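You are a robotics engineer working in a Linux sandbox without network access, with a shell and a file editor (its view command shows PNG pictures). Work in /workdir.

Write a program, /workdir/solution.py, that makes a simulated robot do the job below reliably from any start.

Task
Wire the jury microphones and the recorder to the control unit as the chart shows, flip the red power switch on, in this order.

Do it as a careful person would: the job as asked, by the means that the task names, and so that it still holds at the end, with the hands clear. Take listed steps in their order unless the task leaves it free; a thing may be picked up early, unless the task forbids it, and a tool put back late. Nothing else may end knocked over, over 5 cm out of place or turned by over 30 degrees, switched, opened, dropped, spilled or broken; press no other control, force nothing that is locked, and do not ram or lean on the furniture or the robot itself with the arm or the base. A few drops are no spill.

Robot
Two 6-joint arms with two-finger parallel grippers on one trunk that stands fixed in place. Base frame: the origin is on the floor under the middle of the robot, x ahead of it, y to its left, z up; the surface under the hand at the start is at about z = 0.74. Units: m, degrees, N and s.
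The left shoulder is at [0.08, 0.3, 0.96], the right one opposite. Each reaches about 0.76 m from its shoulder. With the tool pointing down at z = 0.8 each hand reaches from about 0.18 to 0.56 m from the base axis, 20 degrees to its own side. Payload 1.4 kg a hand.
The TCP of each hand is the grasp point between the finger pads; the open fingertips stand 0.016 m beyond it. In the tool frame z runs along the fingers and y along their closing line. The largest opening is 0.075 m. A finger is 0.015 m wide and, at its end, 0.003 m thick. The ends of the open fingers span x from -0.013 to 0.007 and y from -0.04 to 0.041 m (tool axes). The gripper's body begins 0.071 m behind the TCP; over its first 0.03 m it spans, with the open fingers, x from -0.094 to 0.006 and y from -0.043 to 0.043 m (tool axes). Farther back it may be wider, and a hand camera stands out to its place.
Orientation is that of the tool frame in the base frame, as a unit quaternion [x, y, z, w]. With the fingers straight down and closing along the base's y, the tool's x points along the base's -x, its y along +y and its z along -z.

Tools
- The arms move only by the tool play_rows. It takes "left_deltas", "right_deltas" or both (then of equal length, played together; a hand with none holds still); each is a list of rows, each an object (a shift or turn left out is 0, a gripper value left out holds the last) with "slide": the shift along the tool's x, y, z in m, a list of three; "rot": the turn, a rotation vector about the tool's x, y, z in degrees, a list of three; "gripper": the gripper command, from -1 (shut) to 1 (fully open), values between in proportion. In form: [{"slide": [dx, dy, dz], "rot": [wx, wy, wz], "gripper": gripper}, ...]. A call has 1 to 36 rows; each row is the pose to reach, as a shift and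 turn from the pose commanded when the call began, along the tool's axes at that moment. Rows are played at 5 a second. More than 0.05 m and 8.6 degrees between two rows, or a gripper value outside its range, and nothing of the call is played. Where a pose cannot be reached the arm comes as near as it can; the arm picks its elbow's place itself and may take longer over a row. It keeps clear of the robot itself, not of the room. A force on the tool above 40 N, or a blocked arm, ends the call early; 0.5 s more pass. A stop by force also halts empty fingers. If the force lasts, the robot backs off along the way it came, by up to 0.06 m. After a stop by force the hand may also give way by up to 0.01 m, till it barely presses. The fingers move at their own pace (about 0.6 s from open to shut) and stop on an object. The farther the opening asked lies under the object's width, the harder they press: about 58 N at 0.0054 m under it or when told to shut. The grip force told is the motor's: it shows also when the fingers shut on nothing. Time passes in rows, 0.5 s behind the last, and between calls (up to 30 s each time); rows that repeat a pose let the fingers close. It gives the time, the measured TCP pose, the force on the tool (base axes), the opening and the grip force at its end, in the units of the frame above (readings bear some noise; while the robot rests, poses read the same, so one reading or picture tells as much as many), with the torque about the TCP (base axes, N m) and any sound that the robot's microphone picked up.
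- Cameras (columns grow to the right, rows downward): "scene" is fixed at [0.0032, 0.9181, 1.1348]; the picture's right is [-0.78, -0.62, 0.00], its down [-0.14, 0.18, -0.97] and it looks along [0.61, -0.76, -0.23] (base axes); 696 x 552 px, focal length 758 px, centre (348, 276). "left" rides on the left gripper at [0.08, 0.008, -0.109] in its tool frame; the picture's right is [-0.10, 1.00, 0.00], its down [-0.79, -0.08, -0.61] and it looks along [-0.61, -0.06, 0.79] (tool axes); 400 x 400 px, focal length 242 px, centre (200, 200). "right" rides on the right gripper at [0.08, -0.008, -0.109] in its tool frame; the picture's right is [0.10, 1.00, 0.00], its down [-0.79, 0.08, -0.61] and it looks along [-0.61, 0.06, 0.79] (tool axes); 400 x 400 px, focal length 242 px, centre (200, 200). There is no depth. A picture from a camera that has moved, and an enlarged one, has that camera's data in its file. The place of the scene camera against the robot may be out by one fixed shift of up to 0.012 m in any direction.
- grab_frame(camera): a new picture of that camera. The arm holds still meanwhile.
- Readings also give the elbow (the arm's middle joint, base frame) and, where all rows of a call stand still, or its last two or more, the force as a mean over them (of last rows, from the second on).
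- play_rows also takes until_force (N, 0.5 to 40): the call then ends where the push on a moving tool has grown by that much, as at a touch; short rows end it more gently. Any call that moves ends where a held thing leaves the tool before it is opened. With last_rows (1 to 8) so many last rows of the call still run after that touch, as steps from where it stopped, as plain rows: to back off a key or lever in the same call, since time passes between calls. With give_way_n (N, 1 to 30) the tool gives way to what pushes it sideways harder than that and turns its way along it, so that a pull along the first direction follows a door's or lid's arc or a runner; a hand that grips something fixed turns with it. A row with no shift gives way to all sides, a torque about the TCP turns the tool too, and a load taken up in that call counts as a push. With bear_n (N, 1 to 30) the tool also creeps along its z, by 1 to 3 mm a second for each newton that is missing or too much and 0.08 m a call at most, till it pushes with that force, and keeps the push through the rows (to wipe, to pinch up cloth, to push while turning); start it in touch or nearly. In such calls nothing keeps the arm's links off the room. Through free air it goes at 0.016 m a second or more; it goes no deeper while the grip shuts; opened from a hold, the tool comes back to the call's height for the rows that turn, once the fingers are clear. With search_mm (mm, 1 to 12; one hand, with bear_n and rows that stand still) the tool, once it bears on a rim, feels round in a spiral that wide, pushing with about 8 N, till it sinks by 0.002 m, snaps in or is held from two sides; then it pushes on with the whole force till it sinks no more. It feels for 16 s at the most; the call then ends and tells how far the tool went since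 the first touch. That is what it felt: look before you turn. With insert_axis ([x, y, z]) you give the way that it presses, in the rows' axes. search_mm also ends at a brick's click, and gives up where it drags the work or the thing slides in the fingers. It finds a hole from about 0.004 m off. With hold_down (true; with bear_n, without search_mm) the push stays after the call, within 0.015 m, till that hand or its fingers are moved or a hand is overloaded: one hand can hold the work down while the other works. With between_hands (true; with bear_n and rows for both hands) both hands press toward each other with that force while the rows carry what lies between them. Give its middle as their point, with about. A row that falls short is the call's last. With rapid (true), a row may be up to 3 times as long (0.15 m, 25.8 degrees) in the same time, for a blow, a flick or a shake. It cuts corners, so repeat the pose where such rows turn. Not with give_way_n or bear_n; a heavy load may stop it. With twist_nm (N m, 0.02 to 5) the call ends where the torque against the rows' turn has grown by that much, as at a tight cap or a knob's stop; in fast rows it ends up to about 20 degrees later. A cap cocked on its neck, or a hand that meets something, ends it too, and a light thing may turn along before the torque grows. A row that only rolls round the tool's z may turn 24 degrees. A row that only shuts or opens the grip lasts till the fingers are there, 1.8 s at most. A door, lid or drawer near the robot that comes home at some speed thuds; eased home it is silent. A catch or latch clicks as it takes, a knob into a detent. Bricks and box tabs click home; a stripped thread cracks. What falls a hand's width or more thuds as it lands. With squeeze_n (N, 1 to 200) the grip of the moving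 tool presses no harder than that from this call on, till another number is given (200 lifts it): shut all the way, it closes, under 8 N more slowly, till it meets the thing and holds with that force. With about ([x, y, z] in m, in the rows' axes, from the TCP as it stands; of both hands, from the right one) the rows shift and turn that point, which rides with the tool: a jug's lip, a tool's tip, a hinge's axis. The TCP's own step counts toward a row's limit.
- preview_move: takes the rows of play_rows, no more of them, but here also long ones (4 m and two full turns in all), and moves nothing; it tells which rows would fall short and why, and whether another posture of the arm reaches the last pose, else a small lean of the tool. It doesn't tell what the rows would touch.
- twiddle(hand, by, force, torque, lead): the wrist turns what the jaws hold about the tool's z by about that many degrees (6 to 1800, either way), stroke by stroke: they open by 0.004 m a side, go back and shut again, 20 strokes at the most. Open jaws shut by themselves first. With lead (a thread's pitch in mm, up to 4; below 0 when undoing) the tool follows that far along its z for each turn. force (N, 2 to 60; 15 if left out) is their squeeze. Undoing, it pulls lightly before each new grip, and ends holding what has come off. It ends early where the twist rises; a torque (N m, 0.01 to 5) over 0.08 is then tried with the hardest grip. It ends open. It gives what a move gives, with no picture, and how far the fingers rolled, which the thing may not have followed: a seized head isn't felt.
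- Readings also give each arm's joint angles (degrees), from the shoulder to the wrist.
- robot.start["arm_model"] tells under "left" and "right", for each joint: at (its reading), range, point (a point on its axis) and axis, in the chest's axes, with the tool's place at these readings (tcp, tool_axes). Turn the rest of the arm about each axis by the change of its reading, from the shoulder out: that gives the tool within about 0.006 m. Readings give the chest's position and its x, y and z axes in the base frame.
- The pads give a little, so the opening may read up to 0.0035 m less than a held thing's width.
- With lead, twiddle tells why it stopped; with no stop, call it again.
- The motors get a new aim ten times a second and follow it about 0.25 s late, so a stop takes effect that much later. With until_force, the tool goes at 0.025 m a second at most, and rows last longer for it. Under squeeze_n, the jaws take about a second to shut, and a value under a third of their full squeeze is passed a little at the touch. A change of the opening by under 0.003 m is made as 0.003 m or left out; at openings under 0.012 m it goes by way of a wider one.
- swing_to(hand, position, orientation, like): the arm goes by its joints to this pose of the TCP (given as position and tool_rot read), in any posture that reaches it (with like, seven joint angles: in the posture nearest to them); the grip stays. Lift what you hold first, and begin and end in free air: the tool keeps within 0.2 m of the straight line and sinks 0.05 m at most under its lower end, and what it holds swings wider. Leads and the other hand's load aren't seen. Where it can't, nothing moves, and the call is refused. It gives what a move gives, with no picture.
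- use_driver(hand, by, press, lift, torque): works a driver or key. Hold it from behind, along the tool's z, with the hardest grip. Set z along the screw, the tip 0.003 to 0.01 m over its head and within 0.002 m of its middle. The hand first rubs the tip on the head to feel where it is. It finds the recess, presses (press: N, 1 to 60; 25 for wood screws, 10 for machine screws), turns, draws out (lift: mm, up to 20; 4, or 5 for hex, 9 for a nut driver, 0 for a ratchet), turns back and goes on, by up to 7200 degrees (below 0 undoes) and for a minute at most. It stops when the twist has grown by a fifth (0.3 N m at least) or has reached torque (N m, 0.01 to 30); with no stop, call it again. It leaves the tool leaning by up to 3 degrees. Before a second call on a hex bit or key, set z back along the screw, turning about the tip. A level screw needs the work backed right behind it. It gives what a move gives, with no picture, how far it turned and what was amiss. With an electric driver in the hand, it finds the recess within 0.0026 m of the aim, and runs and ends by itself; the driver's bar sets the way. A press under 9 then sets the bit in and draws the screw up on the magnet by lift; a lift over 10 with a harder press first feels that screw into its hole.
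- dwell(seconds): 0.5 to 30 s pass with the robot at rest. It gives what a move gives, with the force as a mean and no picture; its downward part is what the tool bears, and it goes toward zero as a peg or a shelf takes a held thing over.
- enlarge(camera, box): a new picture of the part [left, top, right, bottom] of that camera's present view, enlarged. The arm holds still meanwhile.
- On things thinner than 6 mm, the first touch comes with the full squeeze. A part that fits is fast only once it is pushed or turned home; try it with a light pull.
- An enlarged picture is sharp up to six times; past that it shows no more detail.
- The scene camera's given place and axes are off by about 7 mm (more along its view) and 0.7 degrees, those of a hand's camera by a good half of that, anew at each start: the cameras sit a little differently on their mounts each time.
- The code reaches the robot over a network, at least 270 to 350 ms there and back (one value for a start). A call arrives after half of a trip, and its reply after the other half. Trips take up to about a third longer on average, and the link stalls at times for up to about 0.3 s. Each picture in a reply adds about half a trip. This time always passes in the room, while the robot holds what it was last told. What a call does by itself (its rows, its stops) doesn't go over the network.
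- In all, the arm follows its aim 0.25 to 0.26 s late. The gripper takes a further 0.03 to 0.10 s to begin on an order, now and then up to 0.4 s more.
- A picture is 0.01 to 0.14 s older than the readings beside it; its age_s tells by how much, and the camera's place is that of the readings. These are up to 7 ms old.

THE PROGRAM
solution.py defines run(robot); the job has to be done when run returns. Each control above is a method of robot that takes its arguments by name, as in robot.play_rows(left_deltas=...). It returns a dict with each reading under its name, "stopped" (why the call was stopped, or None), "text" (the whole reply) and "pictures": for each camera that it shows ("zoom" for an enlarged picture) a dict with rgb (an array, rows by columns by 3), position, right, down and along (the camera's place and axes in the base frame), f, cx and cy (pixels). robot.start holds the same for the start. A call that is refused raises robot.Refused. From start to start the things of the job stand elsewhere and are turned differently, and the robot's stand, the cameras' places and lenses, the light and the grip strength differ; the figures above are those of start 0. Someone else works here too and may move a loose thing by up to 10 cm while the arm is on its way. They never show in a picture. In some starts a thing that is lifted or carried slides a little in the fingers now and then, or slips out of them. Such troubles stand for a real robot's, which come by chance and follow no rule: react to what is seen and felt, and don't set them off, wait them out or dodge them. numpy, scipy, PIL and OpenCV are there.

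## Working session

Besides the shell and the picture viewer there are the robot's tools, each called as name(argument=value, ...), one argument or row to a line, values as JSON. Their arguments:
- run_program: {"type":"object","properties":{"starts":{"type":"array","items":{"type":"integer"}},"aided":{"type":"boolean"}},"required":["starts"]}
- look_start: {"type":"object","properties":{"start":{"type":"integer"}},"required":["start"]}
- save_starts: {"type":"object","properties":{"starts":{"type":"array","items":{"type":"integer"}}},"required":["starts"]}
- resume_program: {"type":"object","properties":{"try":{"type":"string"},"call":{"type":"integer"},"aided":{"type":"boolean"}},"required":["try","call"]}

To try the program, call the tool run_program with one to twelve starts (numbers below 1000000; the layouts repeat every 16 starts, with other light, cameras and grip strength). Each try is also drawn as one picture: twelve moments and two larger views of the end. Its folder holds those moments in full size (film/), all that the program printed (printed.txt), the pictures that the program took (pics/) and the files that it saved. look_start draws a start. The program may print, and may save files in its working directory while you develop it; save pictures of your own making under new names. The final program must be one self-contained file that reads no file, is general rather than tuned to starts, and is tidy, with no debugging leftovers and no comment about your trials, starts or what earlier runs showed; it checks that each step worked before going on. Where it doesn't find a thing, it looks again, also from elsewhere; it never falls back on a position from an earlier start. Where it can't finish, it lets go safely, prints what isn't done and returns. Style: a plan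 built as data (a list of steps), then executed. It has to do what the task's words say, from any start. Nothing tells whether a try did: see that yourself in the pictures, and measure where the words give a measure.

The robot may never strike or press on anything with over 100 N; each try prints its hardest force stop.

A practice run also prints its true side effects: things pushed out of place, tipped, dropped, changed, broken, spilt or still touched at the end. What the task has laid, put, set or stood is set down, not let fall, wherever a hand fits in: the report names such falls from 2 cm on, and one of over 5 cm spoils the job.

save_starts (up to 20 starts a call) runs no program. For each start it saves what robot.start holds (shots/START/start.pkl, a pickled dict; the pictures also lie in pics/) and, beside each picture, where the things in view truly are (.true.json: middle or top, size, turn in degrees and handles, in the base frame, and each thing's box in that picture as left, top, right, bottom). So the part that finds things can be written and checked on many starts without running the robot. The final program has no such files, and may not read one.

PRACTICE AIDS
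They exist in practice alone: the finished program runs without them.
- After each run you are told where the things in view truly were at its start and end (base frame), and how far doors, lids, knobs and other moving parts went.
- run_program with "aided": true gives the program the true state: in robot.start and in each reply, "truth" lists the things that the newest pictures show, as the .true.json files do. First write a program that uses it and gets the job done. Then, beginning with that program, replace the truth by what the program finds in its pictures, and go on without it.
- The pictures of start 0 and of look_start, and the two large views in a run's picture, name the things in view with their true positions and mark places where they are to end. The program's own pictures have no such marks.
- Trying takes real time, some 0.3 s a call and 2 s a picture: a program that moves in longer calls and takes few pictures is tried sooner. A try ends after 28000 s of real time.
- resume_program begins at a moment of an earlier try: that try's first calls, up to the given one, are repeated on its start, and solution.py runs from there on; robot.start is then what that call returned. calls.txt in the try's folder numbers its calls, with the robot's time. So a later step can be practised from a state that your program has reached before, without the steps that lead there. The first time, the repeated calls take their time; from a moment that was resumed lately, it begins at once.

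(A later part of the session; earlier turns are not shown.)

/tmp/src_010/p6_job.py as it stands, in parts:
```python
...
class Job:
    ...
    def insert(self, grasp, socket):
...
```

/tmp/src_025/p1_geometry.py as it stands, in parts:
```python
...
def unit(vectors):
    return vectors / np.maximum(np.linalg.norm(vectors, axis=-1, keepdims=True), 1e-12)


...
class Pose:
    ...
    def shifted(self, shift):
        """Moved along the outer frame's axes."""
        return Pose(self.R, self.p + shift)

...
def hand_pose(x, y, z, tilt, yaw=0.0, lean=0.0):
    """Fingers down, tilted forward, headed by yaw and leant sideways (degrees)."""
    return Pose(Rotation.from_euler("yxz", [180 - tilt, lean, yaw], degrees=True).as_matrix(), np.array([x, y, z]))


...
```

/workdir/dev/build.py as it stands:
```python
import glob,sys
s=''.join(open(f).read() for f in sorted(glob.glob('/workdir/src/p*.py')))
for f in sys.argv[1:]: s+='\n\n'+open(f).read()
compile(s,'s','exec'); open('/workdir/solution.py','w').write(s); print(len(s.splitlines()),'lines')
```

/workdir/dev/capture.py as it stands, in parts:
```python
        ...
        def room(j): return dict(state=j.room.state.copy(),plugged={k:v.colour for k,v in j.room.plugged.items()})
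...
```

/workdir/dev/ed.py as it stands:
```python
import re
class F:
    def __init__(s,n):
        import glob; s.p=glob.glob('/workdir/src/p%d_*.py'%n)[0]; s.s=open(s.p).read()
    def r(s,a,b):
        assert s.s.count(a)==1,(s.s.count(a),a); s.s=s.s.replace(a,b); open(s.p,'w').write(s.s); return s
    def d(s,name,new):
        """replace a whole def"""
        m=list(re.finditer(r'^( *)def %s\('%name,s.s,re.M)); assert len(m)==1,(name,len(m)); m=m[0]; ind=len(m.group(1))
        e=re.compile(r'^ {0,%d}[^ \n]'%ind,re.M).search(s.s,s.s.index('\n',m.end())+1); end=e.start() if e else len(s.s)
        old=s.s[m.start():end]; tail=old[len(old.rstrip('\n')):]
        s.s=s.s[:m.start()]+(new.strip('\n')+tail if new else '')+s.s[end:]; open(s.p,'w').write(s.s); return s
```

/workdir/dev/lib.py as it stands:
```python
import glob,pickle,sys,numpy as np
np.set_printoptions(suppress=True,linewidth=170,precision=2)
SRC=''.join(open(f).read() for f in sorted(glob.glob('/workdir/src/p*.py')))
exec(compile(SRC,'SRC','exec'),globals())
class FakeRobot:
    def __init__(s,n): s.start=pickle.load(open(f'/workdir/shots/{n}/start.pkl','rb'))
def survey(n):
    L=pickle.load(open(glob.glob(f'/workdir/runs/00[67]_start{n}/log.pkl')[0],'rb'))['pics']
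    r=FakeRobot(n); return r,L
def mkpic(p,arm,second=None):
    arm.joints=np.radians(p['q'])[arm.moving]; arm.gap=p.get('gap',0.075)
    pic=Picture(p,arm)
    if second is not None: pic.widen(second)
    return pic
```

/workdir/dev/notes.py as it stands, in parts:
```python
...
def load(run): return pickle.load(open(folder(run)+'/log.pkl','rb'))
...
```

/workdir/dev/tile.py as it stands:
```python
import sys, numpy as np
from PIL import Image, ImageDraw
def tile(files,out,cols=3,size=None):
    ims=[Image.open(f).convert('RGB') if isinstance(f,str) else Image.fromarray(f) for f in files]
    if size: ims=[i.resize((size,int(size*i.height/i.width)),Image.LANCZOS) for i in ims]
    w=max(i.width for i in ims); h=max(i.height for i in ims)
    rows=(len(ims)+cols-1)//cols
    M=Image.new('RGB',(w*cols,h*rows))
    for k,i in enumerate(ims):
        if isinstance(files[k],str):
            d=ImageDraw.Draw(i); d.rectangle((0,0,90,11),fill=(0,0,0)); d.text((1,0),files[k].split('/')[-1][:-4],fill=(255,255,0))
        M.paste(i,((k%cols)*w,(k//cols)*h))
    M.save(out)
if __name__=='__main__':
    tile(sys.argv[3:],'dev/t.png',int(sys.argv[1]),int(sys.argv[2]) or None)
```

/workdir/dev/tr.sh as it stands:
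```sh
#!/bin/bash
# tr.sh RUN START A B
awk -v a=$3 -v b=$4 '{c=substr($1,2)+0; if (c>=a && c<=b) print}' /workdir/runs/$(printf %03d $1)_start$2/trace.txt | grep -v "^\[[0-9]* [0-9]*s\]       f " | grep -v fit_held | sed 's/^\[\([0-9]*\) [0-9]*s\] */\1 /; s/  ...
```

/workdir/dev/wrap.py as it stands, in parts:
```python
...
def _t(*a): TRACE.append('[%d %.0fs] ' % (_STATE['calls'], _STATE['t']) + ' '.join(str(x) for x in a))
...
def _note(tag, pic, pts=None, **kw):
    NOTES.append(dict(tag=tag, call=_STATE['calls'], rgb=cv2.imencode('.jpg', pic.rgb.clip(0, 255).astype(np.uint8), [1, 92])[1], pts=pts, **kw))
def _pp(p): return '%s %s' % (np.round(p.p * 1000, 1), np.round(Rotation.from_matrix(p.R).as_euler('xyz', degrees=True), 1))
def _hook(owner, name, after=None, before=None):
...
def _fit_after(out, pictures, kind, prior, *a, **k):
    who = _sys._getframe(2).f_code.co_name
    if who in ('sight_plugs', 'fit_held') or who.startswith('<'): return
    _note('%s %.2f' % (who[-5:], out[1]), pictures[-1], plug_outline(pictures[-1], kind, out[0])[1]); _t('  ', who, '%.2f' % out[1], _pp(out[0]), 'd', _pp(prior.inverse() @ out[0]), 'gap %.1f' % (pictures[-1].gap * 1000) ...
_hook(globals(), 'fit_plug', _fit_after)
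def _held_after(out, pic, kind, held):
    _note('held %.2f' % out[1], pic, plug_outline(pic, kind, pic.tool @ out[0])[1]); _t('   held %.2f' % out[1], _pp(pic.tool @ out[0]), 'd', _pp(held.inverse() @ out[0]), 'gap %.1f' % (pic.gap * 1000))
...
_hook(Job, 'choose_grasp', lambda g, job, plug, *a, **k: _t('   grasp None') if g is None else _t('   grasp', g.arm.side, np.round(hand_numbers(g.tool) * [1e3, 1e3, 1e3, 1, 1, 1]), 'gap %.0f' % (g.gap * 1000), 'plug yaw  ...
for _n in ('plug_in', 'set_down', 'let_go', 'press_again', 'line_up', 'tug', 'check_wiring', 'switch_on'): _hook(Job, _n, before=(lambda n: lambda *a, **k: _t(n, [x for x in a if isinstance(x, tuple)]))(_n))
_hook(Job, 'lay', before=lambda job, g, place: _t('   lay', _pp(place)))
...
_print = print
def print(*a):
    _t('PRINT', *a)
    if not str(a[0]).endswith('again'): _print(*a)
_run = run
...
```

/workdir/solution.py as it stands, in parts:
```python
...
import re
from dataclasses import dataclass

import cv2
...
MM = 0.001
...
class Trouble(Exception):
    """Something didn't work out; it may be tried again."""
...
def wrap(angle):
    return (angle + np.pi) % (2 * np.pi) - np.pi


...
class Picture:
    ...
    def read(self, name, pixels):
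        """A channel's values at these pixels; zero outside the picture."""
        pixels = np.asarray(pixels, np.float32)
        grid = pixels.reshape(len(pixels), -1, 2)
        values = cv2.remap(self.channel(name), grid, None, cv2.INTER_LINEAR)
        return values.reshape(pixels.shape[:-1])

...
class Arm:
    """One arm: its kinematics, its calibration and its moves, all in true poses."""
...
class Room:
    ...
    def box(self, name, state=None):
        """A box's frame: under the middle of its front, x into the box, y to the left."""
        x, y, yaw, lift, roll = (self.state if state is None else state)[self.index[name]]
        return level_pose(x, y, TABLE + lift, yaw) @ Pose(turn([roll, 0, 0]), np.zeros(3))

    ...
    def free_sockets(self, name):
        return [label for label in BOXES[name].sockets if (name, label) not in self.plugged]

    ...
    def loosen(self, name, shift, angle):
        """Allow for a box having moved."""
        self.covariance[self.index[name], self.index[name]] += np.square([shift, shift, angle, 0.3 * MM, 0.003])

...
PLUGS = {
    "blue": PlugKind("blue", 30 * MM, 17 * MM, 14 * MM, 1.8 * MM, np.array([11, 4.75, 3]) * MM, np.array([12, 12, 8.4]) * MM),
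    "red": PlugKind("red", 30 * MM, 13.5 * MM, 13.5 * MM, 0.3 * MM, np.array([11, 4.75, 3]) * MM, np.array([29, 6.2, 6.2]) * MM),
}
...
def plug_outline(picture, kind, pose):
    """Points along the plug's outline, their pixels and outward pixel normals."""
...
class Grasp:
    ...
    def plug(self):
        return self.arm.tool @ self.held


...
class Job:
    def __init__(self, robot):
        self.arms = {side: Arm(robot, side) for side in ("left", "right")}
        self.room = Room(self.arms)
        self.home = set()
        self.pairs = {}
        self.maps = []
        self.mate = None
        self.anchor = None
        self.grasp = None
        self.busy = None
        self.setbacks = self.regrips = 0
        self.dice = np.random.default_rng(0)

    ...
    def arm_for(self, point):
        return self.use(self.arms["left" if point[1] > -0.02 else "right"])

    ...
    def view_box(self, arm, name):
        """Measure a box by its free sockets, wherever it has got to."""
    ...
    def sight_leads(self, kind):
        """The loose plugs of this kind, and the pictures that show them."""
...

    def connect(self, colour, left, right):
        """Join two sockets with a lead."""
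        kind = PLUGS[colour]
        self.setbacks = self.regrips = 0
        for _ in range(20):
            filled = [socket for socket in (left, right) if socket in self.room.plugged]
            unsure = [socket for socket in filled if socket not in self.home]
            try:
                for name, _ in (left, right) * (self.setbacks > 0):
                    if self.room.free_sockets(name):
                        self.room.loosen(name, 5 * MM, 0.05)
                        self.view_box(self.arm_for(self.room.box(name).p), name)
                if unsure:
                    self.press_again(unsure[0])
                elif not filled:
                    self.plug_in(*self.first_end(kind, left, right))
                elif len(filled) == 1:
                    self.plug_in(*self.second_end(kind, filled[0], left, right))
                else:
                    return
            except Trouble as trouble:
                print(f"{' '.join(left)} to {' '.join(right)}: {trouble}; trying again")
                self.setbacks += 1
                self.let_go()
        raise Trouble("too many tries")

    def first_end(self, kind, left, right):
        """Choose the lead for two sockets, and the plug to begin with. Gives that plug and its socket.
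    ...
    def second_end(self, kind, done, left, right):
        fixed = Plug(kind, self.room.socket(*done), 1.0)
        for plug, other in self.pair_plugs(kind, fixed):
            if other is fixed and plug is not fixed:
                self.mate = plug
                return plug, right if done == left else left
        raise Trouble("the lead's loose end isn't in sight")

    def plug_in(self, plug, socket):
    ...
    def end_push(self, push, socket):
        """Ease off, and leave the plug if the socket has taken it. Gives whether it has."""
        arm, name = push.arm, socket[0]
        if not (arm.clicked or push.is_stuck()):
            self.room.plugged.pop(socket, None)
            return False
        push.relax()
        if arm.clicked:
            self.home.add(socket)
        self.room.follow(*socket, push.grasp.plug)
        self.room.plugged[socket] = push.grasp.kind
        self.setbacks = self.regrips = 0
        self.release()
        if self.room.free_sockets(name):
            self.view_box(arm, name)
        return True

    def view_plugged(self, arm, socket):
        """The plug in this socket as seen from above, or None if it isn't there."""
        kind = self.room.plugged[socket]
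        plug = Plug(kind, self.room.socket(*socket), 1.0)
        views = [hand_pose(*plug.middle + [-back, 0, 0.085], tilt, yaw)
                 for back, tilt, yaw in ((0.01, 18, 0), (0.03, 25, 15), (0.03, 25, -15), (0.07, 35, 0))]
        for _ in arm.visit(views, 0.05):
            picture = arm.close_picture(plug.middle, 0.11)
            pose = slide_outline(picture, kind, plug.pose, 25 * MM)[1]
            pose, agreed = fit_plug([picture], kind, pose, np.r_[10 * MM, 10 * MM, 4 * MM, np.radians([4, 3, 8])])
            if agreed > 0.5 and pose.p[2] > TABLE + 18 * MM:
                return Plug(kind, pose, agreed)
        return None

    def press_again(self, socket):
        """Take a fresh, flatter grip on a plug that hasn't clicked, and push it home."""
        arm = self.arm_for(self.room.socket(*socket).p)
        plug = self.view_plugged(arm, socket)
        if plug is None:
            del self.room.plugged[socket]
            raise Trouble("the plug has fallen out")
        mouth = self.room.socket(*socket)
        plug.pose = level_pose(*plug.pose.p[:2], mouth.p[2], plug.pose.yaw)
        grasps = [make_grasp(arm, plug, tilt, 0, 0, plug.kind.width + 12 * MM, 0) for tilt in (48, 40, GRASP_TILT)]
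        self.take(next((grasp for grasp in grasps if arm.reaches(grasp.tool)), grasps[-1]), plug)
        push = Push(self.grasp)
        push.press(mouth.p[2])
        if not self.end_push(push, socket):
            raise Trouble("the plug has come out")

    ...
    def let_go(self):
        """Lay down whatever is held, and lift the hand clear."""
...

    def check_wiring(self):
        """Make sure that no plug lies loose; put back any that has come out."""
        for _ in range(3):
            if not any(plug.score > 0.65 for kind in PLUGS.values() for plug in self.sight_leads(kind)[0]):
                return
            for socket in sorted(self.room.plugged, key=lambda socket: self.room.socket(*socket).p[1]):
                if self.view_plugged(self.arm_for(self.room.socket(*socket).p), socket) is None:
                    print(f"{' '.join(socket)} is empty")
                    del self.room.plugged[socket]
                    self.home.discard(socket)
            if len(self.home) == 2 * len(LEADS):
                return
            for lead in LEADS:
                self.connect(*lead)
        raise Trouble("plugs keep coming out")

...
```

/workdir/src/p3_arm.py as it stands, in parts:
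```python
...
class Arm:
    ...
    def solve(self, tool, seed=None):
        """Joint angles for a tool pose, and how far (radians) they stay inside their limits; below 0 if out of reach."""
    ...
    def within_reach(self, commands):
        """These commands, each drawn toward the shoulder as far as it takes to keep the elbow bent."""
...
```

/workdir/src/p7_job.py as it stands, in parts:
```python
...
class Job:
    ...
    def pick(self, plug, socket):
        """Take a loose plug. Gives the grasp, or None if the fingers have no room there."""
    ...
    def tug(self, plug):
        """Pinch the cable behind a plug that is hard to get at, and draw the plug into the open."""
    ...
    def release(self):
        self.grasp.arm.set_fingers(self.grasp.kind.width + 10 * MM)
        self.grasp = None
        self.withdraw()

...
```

```bash
cd /workdir && export OMP_NUM_THREADS=1 OPENBLAS_NUM_THREADS=1 && cat > src/p8_plan.py <<'E'


# ---------------------------------------------------------------------- plan

LEADS = [
    ("red", ("recorder", "IN"), ("control", "REC")),
    ("blue", ("microphone 2", "OUT"), ("microphone 3", "IN")),
    ("blue", ("microphone 1", "OUT"), ("microphone 2", "IN")),
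    ("blue", ("control", "MICS"), ("microphone 1", "IN")),
]
MICROPHONES = ["microphone 1", "microphone 2", "microphone 3"]

Step = namedtuple("Step", "title action arguments tries", defaults=((), 3))

PLAN = [
    Step("calibrate the left hand", Job.calibrate_hand, ("left",)),
    Step("find the recorder and the control unit", Job.find_boxes, ("left", ["recorder", "control"])),
    Step("calibrate the right hand", Job.calibrate_hand, ("right",)),
    Step("find the microphones", Job.find_boxes, ("right", MICROPHONES)),
    Step("measure from the right", Job.measure_boxes, ("right", MICROPHONES[::-1])),
    Step("measure from the left", Job.measure_boxes, ("left", ["recorder", "control", "microphone 1"])),
    *[Step(f"join {' '.join(left)} to {' '.join(right)}", Job.connect, (colour, left, right), tries=20)
      for colour, left, right in LEADS],
    Step("check the wiring", Job.check_wiring, tries=12),
    Step("flip the power switch on", Job.switch_on, tries=6),
]
LAST = Step("take the hands away", Job.park)


def carry_out(job, step):
    """Do a step; after each setback, let go and try again. Gives whether it was done."""
    job.setbacks = job.regrips = 0
    for _ in range(step.tries):
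        try:
            step.action(job, *step.arguments)
            return True
        except (Trouble, job.robot.Refused) as trouble:
            print(f"Setback while trying to {step.title}: {trouble}")
            job.setbacks += 1
            job.let_go()
    return False


def run(robot):
    job = Job(robot)
    for number, step in enumerate(PLAN):
        if not carry_out(job, step):
            print("Not done: " + "; ".join(step.title for step in PLAN[number:]))
            break
    carry_out(job, LAST)
E
python - <<'E'
import sys; sys.path.insert(0,'dev')
from ed import F
F(1).r("from dataclasses import dataclass\n","from collections import Counter, namedtuple\nfrom dataclasses import dataclass\n")
f=F(7)
f.r('''        self.arms = {side: Arm(robot, side)''','''        self.robot = robot
        self.arms = {side: Arm(robot, side)''')
f.r('''        self.home = set()
''','''        self.home = set()
        self.presses = Counter()
''')
f.d('connect','''
    def connect(self, colour, left, right):
        """Join two sockets with a lead."""
        kind = PLUGS[colour]
        while not self.home.issuperset((left, right)):
            for name, _ in (left, right):
                if self.setbacks and self.room.free_sockets(name):
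                    self.room.loosen(name, 5 * MM, 0.05)
                    self.view_box(self.arm_for(self.room.box(name).p), name)
            filled = [socket for socket in (left, right) if socket in self.room.plugged]
            if not filled:
                self.plug_in(*self.first_end(kind, left, right))
            elif self.home.issuperset(filled):
                self.plug_in(*self.second_end(kind, filled[0], left, right))
            else:
                self.press_again(next(socket for socket in filled if socket not in self.home))
''')
f.r('''        if arm.clicked:
            self.home.add(socket)
''','''        self.presses[socket] += 1
        if arm.clicked or self.presses[socket] > 3:
            self.home.add(socket)
''')
f.r('''            self.room.plugged.pop(socket, None)
            return False
''','''            self.vacate(socket)
            return False
''')
f.r('''    def view_plugged(self''','''    def vacate(self, socket):
        self.room.plugged.pop(socket, None)
        self.presses.pop(socket, None)
        self.home.discard(socket)

    def view_plugged(self''')
f.r('''            del self.room.plugged[socket]
            raise Trouble("the plug has fallen out")''','''            self.vacate(socket)
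            raise Trouble("the plug has fallen out")''')
f.d('check_wiring','''
    def check_wiring(self):
        """Make sure that no plug lies loose; a new try puts back any that has come out."""
        for lead in LEADS:
            self.connect(*lead)
        if any(plug.score > 0.65 for kind in PLUGS.values() for plug in self.sight_leads(kind)[0]):
            sockets = sorted(self.room.plugged, key=lambda socket: self.room.socket(*socket).p[1])
            empty = [socket for socket in sockets if not self.view_plugged(self.arm_for(self.room.socket(*socket).p), socket)]
            for socket in empty:
                self.vacate(socket)
            if empty:
                raise Trouble("no plug in " + ", ".join(map(" ".join, empty)))
''')
s=open('dev/wrap.py').read()
s=s.replace("if not str(a[0]).endswith('again'): _print(*a)","if not str(a[0]).startswith('Setback'): _print(*a)")
s=s.replace("if who in ('sight_plugs', 'fit_held')","if who in ('sight_plugs', 'fit_held', 'fit_propped')")
s=s.replace("def _held_after","""def _prop_after(out, pic, plug, reach):
    _note('prop_plug %.2f' % out[1], pic, plug_outline(pic, plug.kind, out[0])[1]); _t('   propped %.2f' % out[1], _pp(out[0]))
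_hook(globals(), 'fit_propped', _prop_after)
def _held_after""",1)
open('dev/wrap.py','w').write(s)
E
python dev/build.py dev/wrap.py; python -m pyflakes solution.py 2>&1 | head; dev/tr.sh 25 36 0 600 150 | grep -v "observe\|mouth\|held" | head -80
```

```text
2186 lines
python3.13: No module named pyflakes
37 pairs [['332,168/-89 1.00', '385,169/-90 1.00']]
37 plug_in [('recorder', 'IN')]
37 grasp left [385. 181. 759. 30. -90. -0.] gap 28 plug yaw -90 
40 measure_plug 1.00 [387.7 153.1 746. ] [ -1.9 0. -88.2] d [-0.2 0.5 -0.7] [-1.9 0. 2.2] gap 49.7
40 grasp left [387. 180. 759. 30. -88. 0.] gap 28 plug yaw -88 
42 measure_plug 1.00 [388.2 148.7 745.9] [ -2.4 -0.9 -88.5] d [ 4.4 0.4 -0.9] [-2.4 -0.9 -0.2] gap 27.7
46 line_up [('recorder', 'IN')]
75 !! ['heard: snap']
75 PUSHED red left f 12.2 click [ 8.5 -1.6 1.8] [ 0. -1.8 -0.2]
86 pairs [['334,179/-87 1.00', '547,379/-1 1.00']]
86 plug_in [('control', 'REC')]
86 grasp left [334. 191. 759. 30. -87. 0.] gap 28 plug yaw -87 
89 measure_plug 1.00 [336.1 160.3 746.7] [ -0.4 -0.3 -86.5] d [-0.3 0.2 -0.1] [-0.4 -0.3 0.4] gap 49.4
89 grasp left [334. 187. 759. 30. -86. 0.] gap 28 plug yaw -86 
91 measure_plug 1.00 [336.6 155.8 746.4] [ -0.8 -1.1 -86.8] d [ 4.5 0.1 -0.3] [-0.8 -1.1 -0.4] gap 27.5
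95 line_up [('control', 'REC')]
123 !! ['heard: snap']
123 PUSHED red left f 15.1 click [17.7 6.5 4.8] [ 1.3 -3.3 -1.7]
137 pairs [['451,186/-97 0.99', '502,176/-102 0.73'], ['383,10/130 0.97', '426,44/131 0.95'], ['473,-91/91 0.95', '418,-92/92 0.86']]
137 plug_in [('microphone 3', 'IN')]
137 grasp right [ 470. -103. 761. 30. 91. -9.] gap 31 plug yaw 91 
139 measure_plug 1.00 [468. -75.2 745.2] [ 1. 1. 92.] d [ 0.9 0.5 -1.8] [-1.8 1.1 1.1] gap 49.7
139 grasp right [ 469. -102. 759. 30. 92. 0.] gap 31 plug yaw 92 
141 measure_plug 1.00 [467. -73.3 746.5] [-0.1 -1.8 92. ] d [ 1.9 0.9 -0.5] [-1.1 -1.8 0.1] gap 30.7
145 line_up [('microphone 3', 'IN')]
178 !! ['heard: snap']
178 PUSHED blue right f 14.6 click [30.7 6.8 2.7] [ 0.2 -2. -0.8]
206 pairs [['502,177/-100 0.99', '452,189/-98 0.99'], ['404,-147/58 0.98', '530,-277/-1 1.00'], ['423,-111/111 0.73', '450,-105/120 0.66']]
206 plug_in [('microphone 2', 'OUT')]
206 grasp right [ 398. -157. 759. 30. 58. 0.] gap 31 plug yaw 58 
209 measure_plug 1.00 [ 410.6 -133.2 745.2] [ 1.2 0.7 56.3] d [-0.1 -0. -1.8] [ 1.3 0.7 -1.6] gap 49.7
209 grasp right [ 396. -156. 759. 30. 56. 0.] gap 31 plug yaw 56 
211 measure_plug 1.00 [ 410.8 -130.6 746.3] [ 0.4 -1.6 56.6] d [ 2.3 1.2 -0.7] [-0.7 -1.6 0.3] gap 30.7
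215 line_up [('microphone 2', 'OUT')]
240 !! ['heard: snap']
240 PUSHED blue right f 12.0 click [25.7 -1.1 2.9] [ 0.3 -1.6 2.1]
268 pairs [['503,175/-101 0.99', '450,184/-100 0.99'], ['429,-112/117 0.77', '451,-102/126 0.71']]
268 plug_in [('microphone 1', 'OUT')]
268 grasp right [ 435. -122. 759. 30. 117. 0.] gap 31 plug yaw 117 
271 measure_plug 1.00 [ 421.9 -100.9 745.3] [ 0.3 0.5 115.4] d [ 1. -0.9 -1.7] [ 0.3 0.5 -2. ] gap 50.5
271 grasp None
271 tug []
273 measure_plug 1.00 [420.5 -98.5 744.4] [ 0.4 1.9 116. ] d [ 0.9 -0.1 -2.6] [ 0.4 1.9 -1.5] gap 50.5
273 grips [ 3.4 3.6 3.8 4. 4.2 8.7 11.5 11.7 11.9 8.4 2.4 2.6 2.8 3. 3.2]
273 pull [ 457. -202. 757. 8. 92. 0.] [-42. -26. 0.]
280 PRINT microphone 1 OUT to microphone 2 IN: the plug had to be drawn into the open; trying again
280 let_go []
296 pairs [['452,188/-99 0.97', '504,178/-99 0.96'], ['412,-132/101 0.97', '451,-105/111 0.95']]
296 plug_in [('microphone 1', 'OUT')]
296 grasp right [ 414. -144. 759. 30. 101. 0.] gap 31 plug yaw 101 
299 measure_plug 1.00 [ 407.6 -118.5 745.4] [ 0.9 0.6 100.1] d [ 0.2 -0. -1.6] [ 5. 0.7 -1.1] gap 49.7
299 grasp right [ 415. -145. 761. 30. 100. 9.] gap 31 plug yaw 100 
301 measure_plug 1.00 [ 406.1 -116. 747.8] [ -0.5 -1.2 100.2] d [2.7 1.1 0.8] [-1.5 -1.2 0.1] gap 30.7
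305 line_up [('microphone 1', 'OUT')]
330 !! ['heard: snap']
330 PUSHED blue right f 10.1 click [ 5.5 -2.6 2.5] [-0. -1.8 1.1]
344 pairs [['504,178/-97 0.98', '452,188/-99 0.96'], ['500,-31/91 0.85', '534,-28/-1 1.00']]
344 plug_in [('microphone 2', 'IN')]
344 grasp None
344 tug []
347 measure_plug 0.77 [498.5 -12.2 750.2] [-0. -7.1 91.2] d [-0.9 -0.4 3.2] [ 0. -7.1 -0.1] gap 50.0
347 grips [0.4 0.6 0.8 1. 1.2 1.4 1.6 1.8 2. 2.2 2.4 2.6 2.8 3. 3.2 3.4]
347 pull [499. -69. 757. 8. 91. 0.] [-85. -52. 0.]
352 PRINT microphone 1 OUT to microphone 2 IN: the fingers missed the cable; trying again
352 let_go []
368 pairs [['504,178/-97 0.98', '452,187/-99 0.97'], ['501,-31/90 0.86', '535,-28/-1 1.00']]
368 plug_in [('microphone 2', 'IN')]
368 grasp None
368 tug []
371 measure_plug 0.80 [498.7 -13.8 748.9] [ 0.1 -6.2 90.9] d [-0.5 0.1 1.9] [ 0.5 -6.2 1. ] gap 49.6
371 grips [0.4 0.6 0.8 1. 1.2 1.4 1.6 1.8 2. 2.2 2.4 2.6 2.8 3. 3.2]
371 pull [499. -77. 757. 8. 89. 0.] [-66. -75. 0.]
379 PRINT microphone 1 OUT to microphone 2 IN: the plug had to be drawn into the open; trying again
379 let_go []
395 pairs [['451,187/-97 1.00', '504,177/-97 0.98'], ['518,-161/46 0.99', '535,-28/-1 1.00']]
395 plug_in [('microphone 2', 'IN')]
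395 tug []
398 measure_plug 0.94 [ 531.7 -148.4 746.5] [ 0.3 -0.2 44.3] d [ 0.3 -0.9 -0.6] [ 3.2 -0.1 -1.8] gap 49.4
398 grips [10.2 5.3 5.1 2.2 1.2 1.4 1.6 1.8 2. 2.2 2.4 2.6 6.5 7.1 7.7 11.1]
398 pull [ 462. -209. 757. 8. 32. 0.] [-84. -54. 0.]
```

```bash
cd /workdir && export OMP_NUM_THREADS=1 OPENBLAS_NUM_THREADS=1 && dev/tr.sh 25 36 398 500 150 | grep -v "observe\|mouth\|held" | head -40; python dev/notes.py 25:36 4 400 grips _plug 340-450; python - <<'E'
import pickle,numpy as np
L=pickle.load(open('runs/025_start36/log.pkl','rb'))['log']
for i in list(range(347,353))+list(range(371,380))+list(range(398,408)):
    n,kw,o=L[i]
    if n=='play_rows': print(i+1,o['right_position'],o['right_finger_gap'],o['right_force'])
E
```

```text
398 measure_plug 0.94 [ 531.7 -148.4 746.5] [ 0.3 -0.2 44.3] d [ 0.3 -0.9 -0.6] [ 3.2 -0.1 -1.8] gap 49.4
398 grips [10.2 5.3 5.1 2.2 1.2 1.4 1.6 1.8 2. 2.2 2.4 2.6 6.5 7.1 7.7 11.1]
398 pull [ 462. -209. 757. 8. 32. 0.] [-84. -54. 0.]
406 PRINT microphone 1 OUT to microphone 2 IN: the plug had to be drawn into the open; trying again
406 let_go []
422 pairs [['451,186/-97 0.98', '504,177/-100 0.94'], ['456,-270/-20 0.85', '535,-28/-1 1.00']]
422 plug_in [('microphone 2', 'IN')]
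422 grasp right [ 445. -266. 759. 30. -20. 0.] gap 31 plug yaw -20 
425 measure_plug 0.90 [ 470. -277.5 751. ] [ -7.3 -4.9 -18.9] d [-1.7 -0.3 4. ] [-5.3 -4.9 0.5] gap 49.7
425 grasp right [ 446. -265. 763. 30. -19. -16.] gap 31 plug yaw -19 
427 measure_plug 0.88 [ 471.4 -282.4 746.5] [ -5.9 1. -20.5] d [ 2.9 -4.1 -1. ] [ 1.4 1.2 -1.5] gap 30.7
431 line_up [('microphone 2', 'IN')]
436 PRINT microphone 1 OUT to microphone 2 IN: the lead has slipped out of the fingers; trying again
436 let_go []
453 pairs [['451,187/-97 0.99', '504,177/-97 0.98'], ['383,-246/-60 0.85', '535,-29/-1 1.00']]
453 plug_in [('microphone 2', 'IN')]
453 grasp right [ 377. -236. 759. 30. -60. 0.] gap 24 plug yaw -60 
456 measure_plug 1.00 [ 388.9 -259.4 746. ] [ -0.2 3.6 -61. ] d [ 0.2 -0.7 -1. ] [-0.4 3.6 -0.9] gap 50.0
456 grasp right [ 380. -234. 762. 30. -71. -9.] gap 34 plug yaw -61 
458 measure_plug 0.97 [ 386.8 -262.4 746.6] [ -0.6 2.3 -61.7] d [ 1.6 -3.3 -0.4] [-0.4 2.3 -0.7] gap 34.0
462 line_up [('microphone 2', 'IN')]
488 !! ['heard: snap']
488 PUSHED blue right f 13.3 click [9.3 1.6 2.5] [-0.2 -1.1 1.3]
499 pairs [['451,186/-97 0.99', '504,177/-97 0.98']]
499 plug_in [('microphone 1', 'IN')]
499 grasp left [452. 198. 759. 30. -97. 0.] gap 31 plug yaw -97 
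348 [0.4967, -0.051, 0.7806] 0.015 [2.2, 0.9, 0.3]
349 [0.498, -0.0544, 0.7605] 0.015 [-0.1, 0.1, 1.5]
350 [0.4979, -0.0546, 0.7567] 0.015 [-4.6, -2.6, 4.2]
351 [0.4973, -0.0553, 0.7566] 0.0062 [-4.3, -1.4, 4.1]
352 [0.4957, -0.0553, 0.7568] 0.0152 [-3.4, -1.3, 3.6]
353 [0.4778, -0.0552, 0.8448] 0.0152 [-1.1, -1.3, -1.8]
372 [0.4982, -0.0604, 0.7801] 0.0146 [1.1, -0.7, 1.6]
373 [0.4984, -0.0639, 0.7589] 0.0146 [-5.0, -2.8, 1.3]
374 [0.4991, -0.0643, 0.7566] 0.0146 [-3.5, -2.6, 2.6]
375 [0.4988, -0.0646, 0.7567] 0.0028 [-3.8, -1.9, 2.6]
376 [0.4805, -0.0854, 0.7641] 0.0028 [5.0, 2.7, -0.9]
377 [0.4578, -0.113, 0.7671] 0.0028 [3.6, 2.8, -1.6]
378 [0.4356, -0.1405, 0.7685] 0.0028 [4.3, 1.7, -2.1]
379 [0.4363, -0.1401, 0.7689] 0.0148 [2.0, 2.4, -1.1]
380 [0.4156, -0.1406, 0.8494] 0.0148 [-0.2, -1.0, -2.3]
399 [0.4662, -0.2004, 0.779] 0.0145 [0.0, 0.8, 2.1]
400 [0.4643, -0.1997, 0.7588] 0.0145 [-2.0, -0.4, 1.9]
401 [0.4645, -0.2, 0.7565] 0.0145 [-3.5, -0.6, 3.4]
402 [0.4636, -0.1996, 0.7564] 0.0028 [2.7, 0.7, 4.8]
403 [0.4413, -0.2148, 0.7643] 0.0028 [3.6, 1.4, -0.9]
404 [0.4132, -0.2349, 0.7658] 0.0028 [4.1, 1.5, -1.8]
405 [0.3901, -0.2544, 0.7685] 0.0028 [4.5, 1.9, -2.3]
406 [0.3879, -0.2544, 0.7679] 0.0146 [4.1, 0.9, -1.3]
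407 [0.3647, -0.2541, 0.8503] 0.0146 [-0.3, -0.2, -1.4]
408 [0.3049, -0.3568, 0.9511] 0.0146 [-0.8, -0.7, -1.5]
```

View /workdir/dev/t.png

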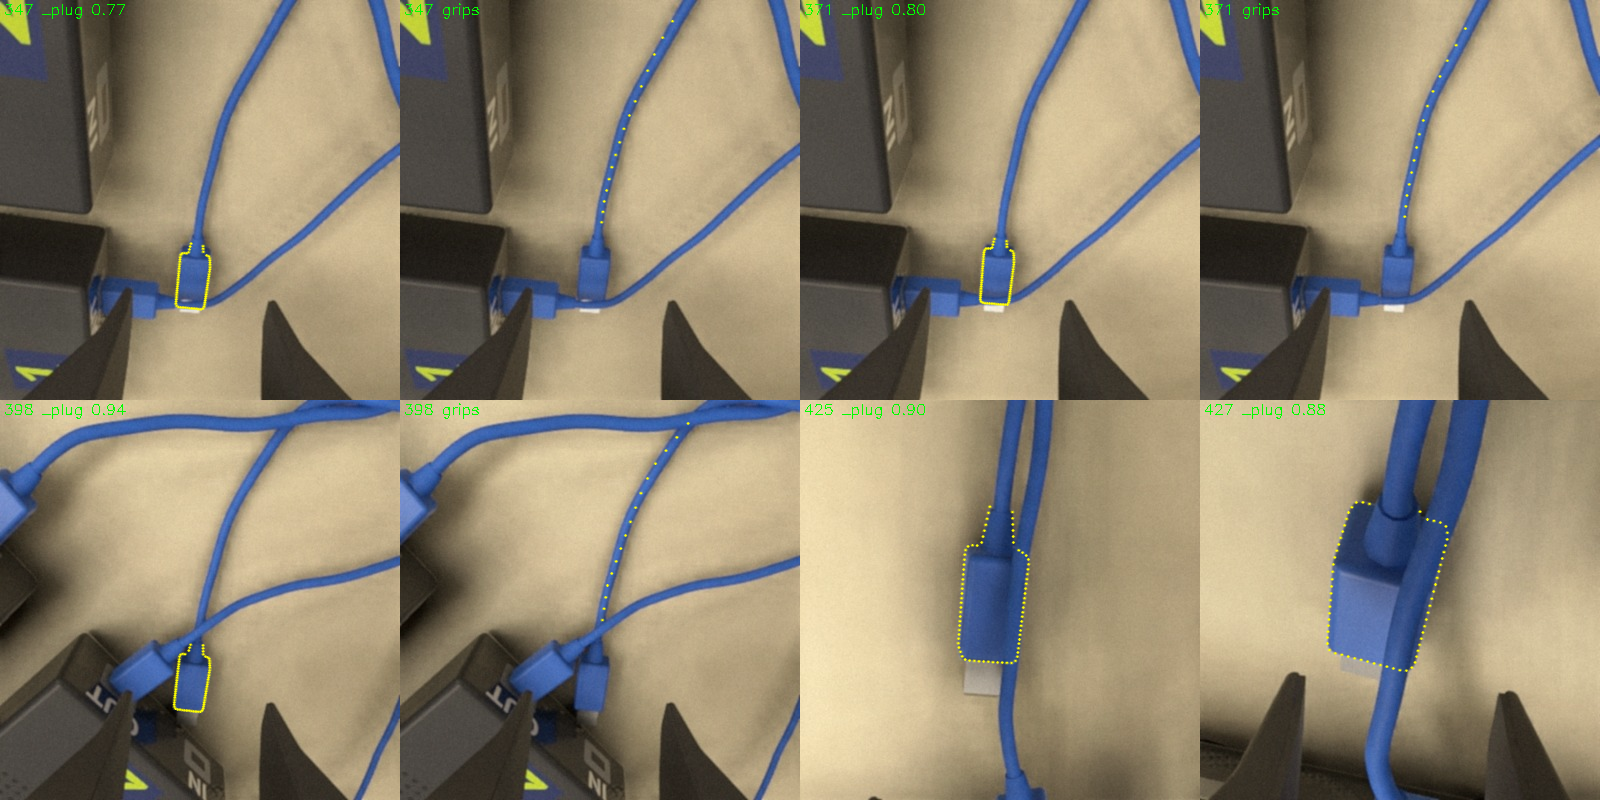

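```bash
cd /workdir && export OMP_NUM_THREADS=1 OPENBLAS_NUM_THREADS=1 && python - <<'E'
import sys; sys.path.insert(0,'dev')
from ed import F
f=F(7)
f.r("if not 0.4 * MM < arm.gap < 6 * MM:","if not 0.4 * MM < arm.gap < 9 * MM:")
f.r('''        grasp = self.pick(plug, socket) if self.setbacks % 4 != 2 or plug.anchor is not None else None
        if grasp is None:
            self.tug(plug)
''','''        self.picks += 1
        grasp = self.pick(plug, socket) if self.picks <= 3 or plug.anchor is not None else None
        if grasp is None:
            self.picks = 0
            self.tug(plug)
''')
f.r('''        self.busy = None
        self.setbacks = self.regrips = 0
        self.dice = np.random.default_rng(0)
''','''        self.busy = None
        self.dice = np.random.default_rng(0)
        self.start_afresh()

    def start_afresh(self):
        self.setbacks = self.picks = self.regrips = 0
''')
f.r('''        self.setbacks = self.regrips = 0
        self.release()''','''        self.start_afresh()
        self.release()''')
f.r('''            self.regrips += 1
''','''            self.picks, self.regrips = self.picks - 1, self.regrips + 1
''')
F(8).r("    job.setbacks = job.regrips = 0\n","    job.start_afresh()\n")
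E
python dev/build.py dev/wrap.py; python - <<'E'
import sys,time; sys.path.insert(0,'dev')
from lib import *
r=FakeRobot(0); a=Arm(r,'left')
rows=[hand_pose(0.40+0.012*k,0.3-0.018*k,0.85,18,-3*k) for k in range(24)]
t=time.time(); out=list(a.within_reach(rows)); print(time.time()-t)
for p,q in zip(rows,out): j,m=a.solve(q); print(p.p*1000,(q.p-p.p)*1000,np.degrees(j[2]).round(),round(m,2))
E
```

```text
2191 lines
0.06451630592346191
[400. 300. 850.] [0. 0. 0.] 118.0 0.99
[412. 282. 850.] [0. 0. 0.] 115.0 1.02
[424. 264. 850.] [0. 0. 0.] 112.0 1.0
[436. 246. 850.] [0. 0. 0.] 108.0 0.98
[448. 228. 850.] [0. 0. 0.] 103.0 0.96
[460. 210. 850.] [0. 0. 0.] 99.0 0.93
[472. 192. 850.] [0. 0. 0.] 94.0 0.9
[484. 174. 850.] [0. 0. 0.] 88.0 0.86
[496. 156. 850.] [0. 0. 0.] 82.0 0.82
[508. 138. 850.] [0. 0. 0.] 75.0 0.77
[520. 120. 850.] [0. 0. 0.] 67.0 0.71
[532. 102. 850.] [0. 0. 0.] 58.0 0.63
[544.  84. 850.] [0. 0. 0.] 46.0 0.53
[556.  66. 850.] [0. 0. 0.] 25.0 0.35
[568.  48. 850.] [0. 0. 0.] -4.0 -1.0
[580.  30. 850.] [0. 0. 0.] -4.0 -1.0
[592.  12. 850.] [0. 0. 0.] 42.0 -1.0
[604.  -6. 850.] [0. 0. 0.] 40.0 -1.0
[616. -24. 850.] [0. 0. 0.] 40.0 -1.0
[628. -42. 850.] [0. 0. 0.] 39.0 -1.0
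[640. -60. 850.] [0. 0. 0.] 38.0 -1.0
[652. -78. 850.] [0. 0. 0.] 37.0 -1.0
[664. -96. 850.] [0. 0. 0.] 37.0 -1.0
[ 676. -114.  850.] [0. 0. 0.] 36.0 -1.0
```

```bash
cd /workdir && export OMP_NUM_THREADS=1 OPENBLAS_NUM_THREADS=1 && python - <<'E'
import sys; sys.path.insert(0,'dev')
from ed import F
F(3).d('within_reach','''
    def within_reach(self, commands):
        """These commands, each drawn a little toward the shoulder if that keeps the elbow bent."""
        seed = self.joints
        for command in commands:
            inward = unit((self.points[0] - command.p) * [1, 1, 0])
            for pull in np.arange(0, 19, 3) * MM:
                joints, margin = self.solve(command.shifted(pull * inward), seed)
                if margin > -0.5 and joints[self.ELBOW] > self.LEAST_BEND:
                    seed, command = joints, command.shifted(pull * inward)
                    break
            yield command
''')
E
python dev/build.py dev/wrap.py; python - <<'E'
import sys,time; sys.path.insert(0,'dev')
from lib import *
r=FakeRobot(0); a=Arm(r,'left')
rows=[hand_pose(0.50+0.004*k,0.15-0.006*k,0.85,18,-24-k) for k in range(20)]
t=time.time(); out=list(a.within_reach(rows)); print(time.time()-t)
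for p,q in list(zip(rows,out))[10:]: j,m=a.solve(q); print(p.p*1000,(q.p-p.p)*1000,np.degrees(j[2]).round(),round(m,2))
E
rm -rf /tmp/src_026; cp -r src /tmp/src_026
```

```text
2191 lines
0.19360780715942383
[540.  90. 850.] [0. 0. 0.] 51.0 0.57
[544.  84. 850.] [0. 0. 0.] 46.0 0.54
[548.  78. 850.] [0. 0. 0.] 41.0 0.49
[552.  72. 850.] [0. 0. 0.] 35.0 0.44
[556.  66. 850.] [0. 0. 0.] 26.0 0.36
[560.  60. 850.] [-5.41  2.6   0.  ] 25.0 0.35
[564.  54. 850.] [-10.78   5.26   0.  ] 24.0 0.34
[568.  48. 850.] [-16.13   8.     0.  ] 23.0 0.34
[572.  42. 850.] [0. 0. 0.] -4.0 -1.0
[576.  36. 850.] [0. 0. 0.] -4.0 -1.0
```

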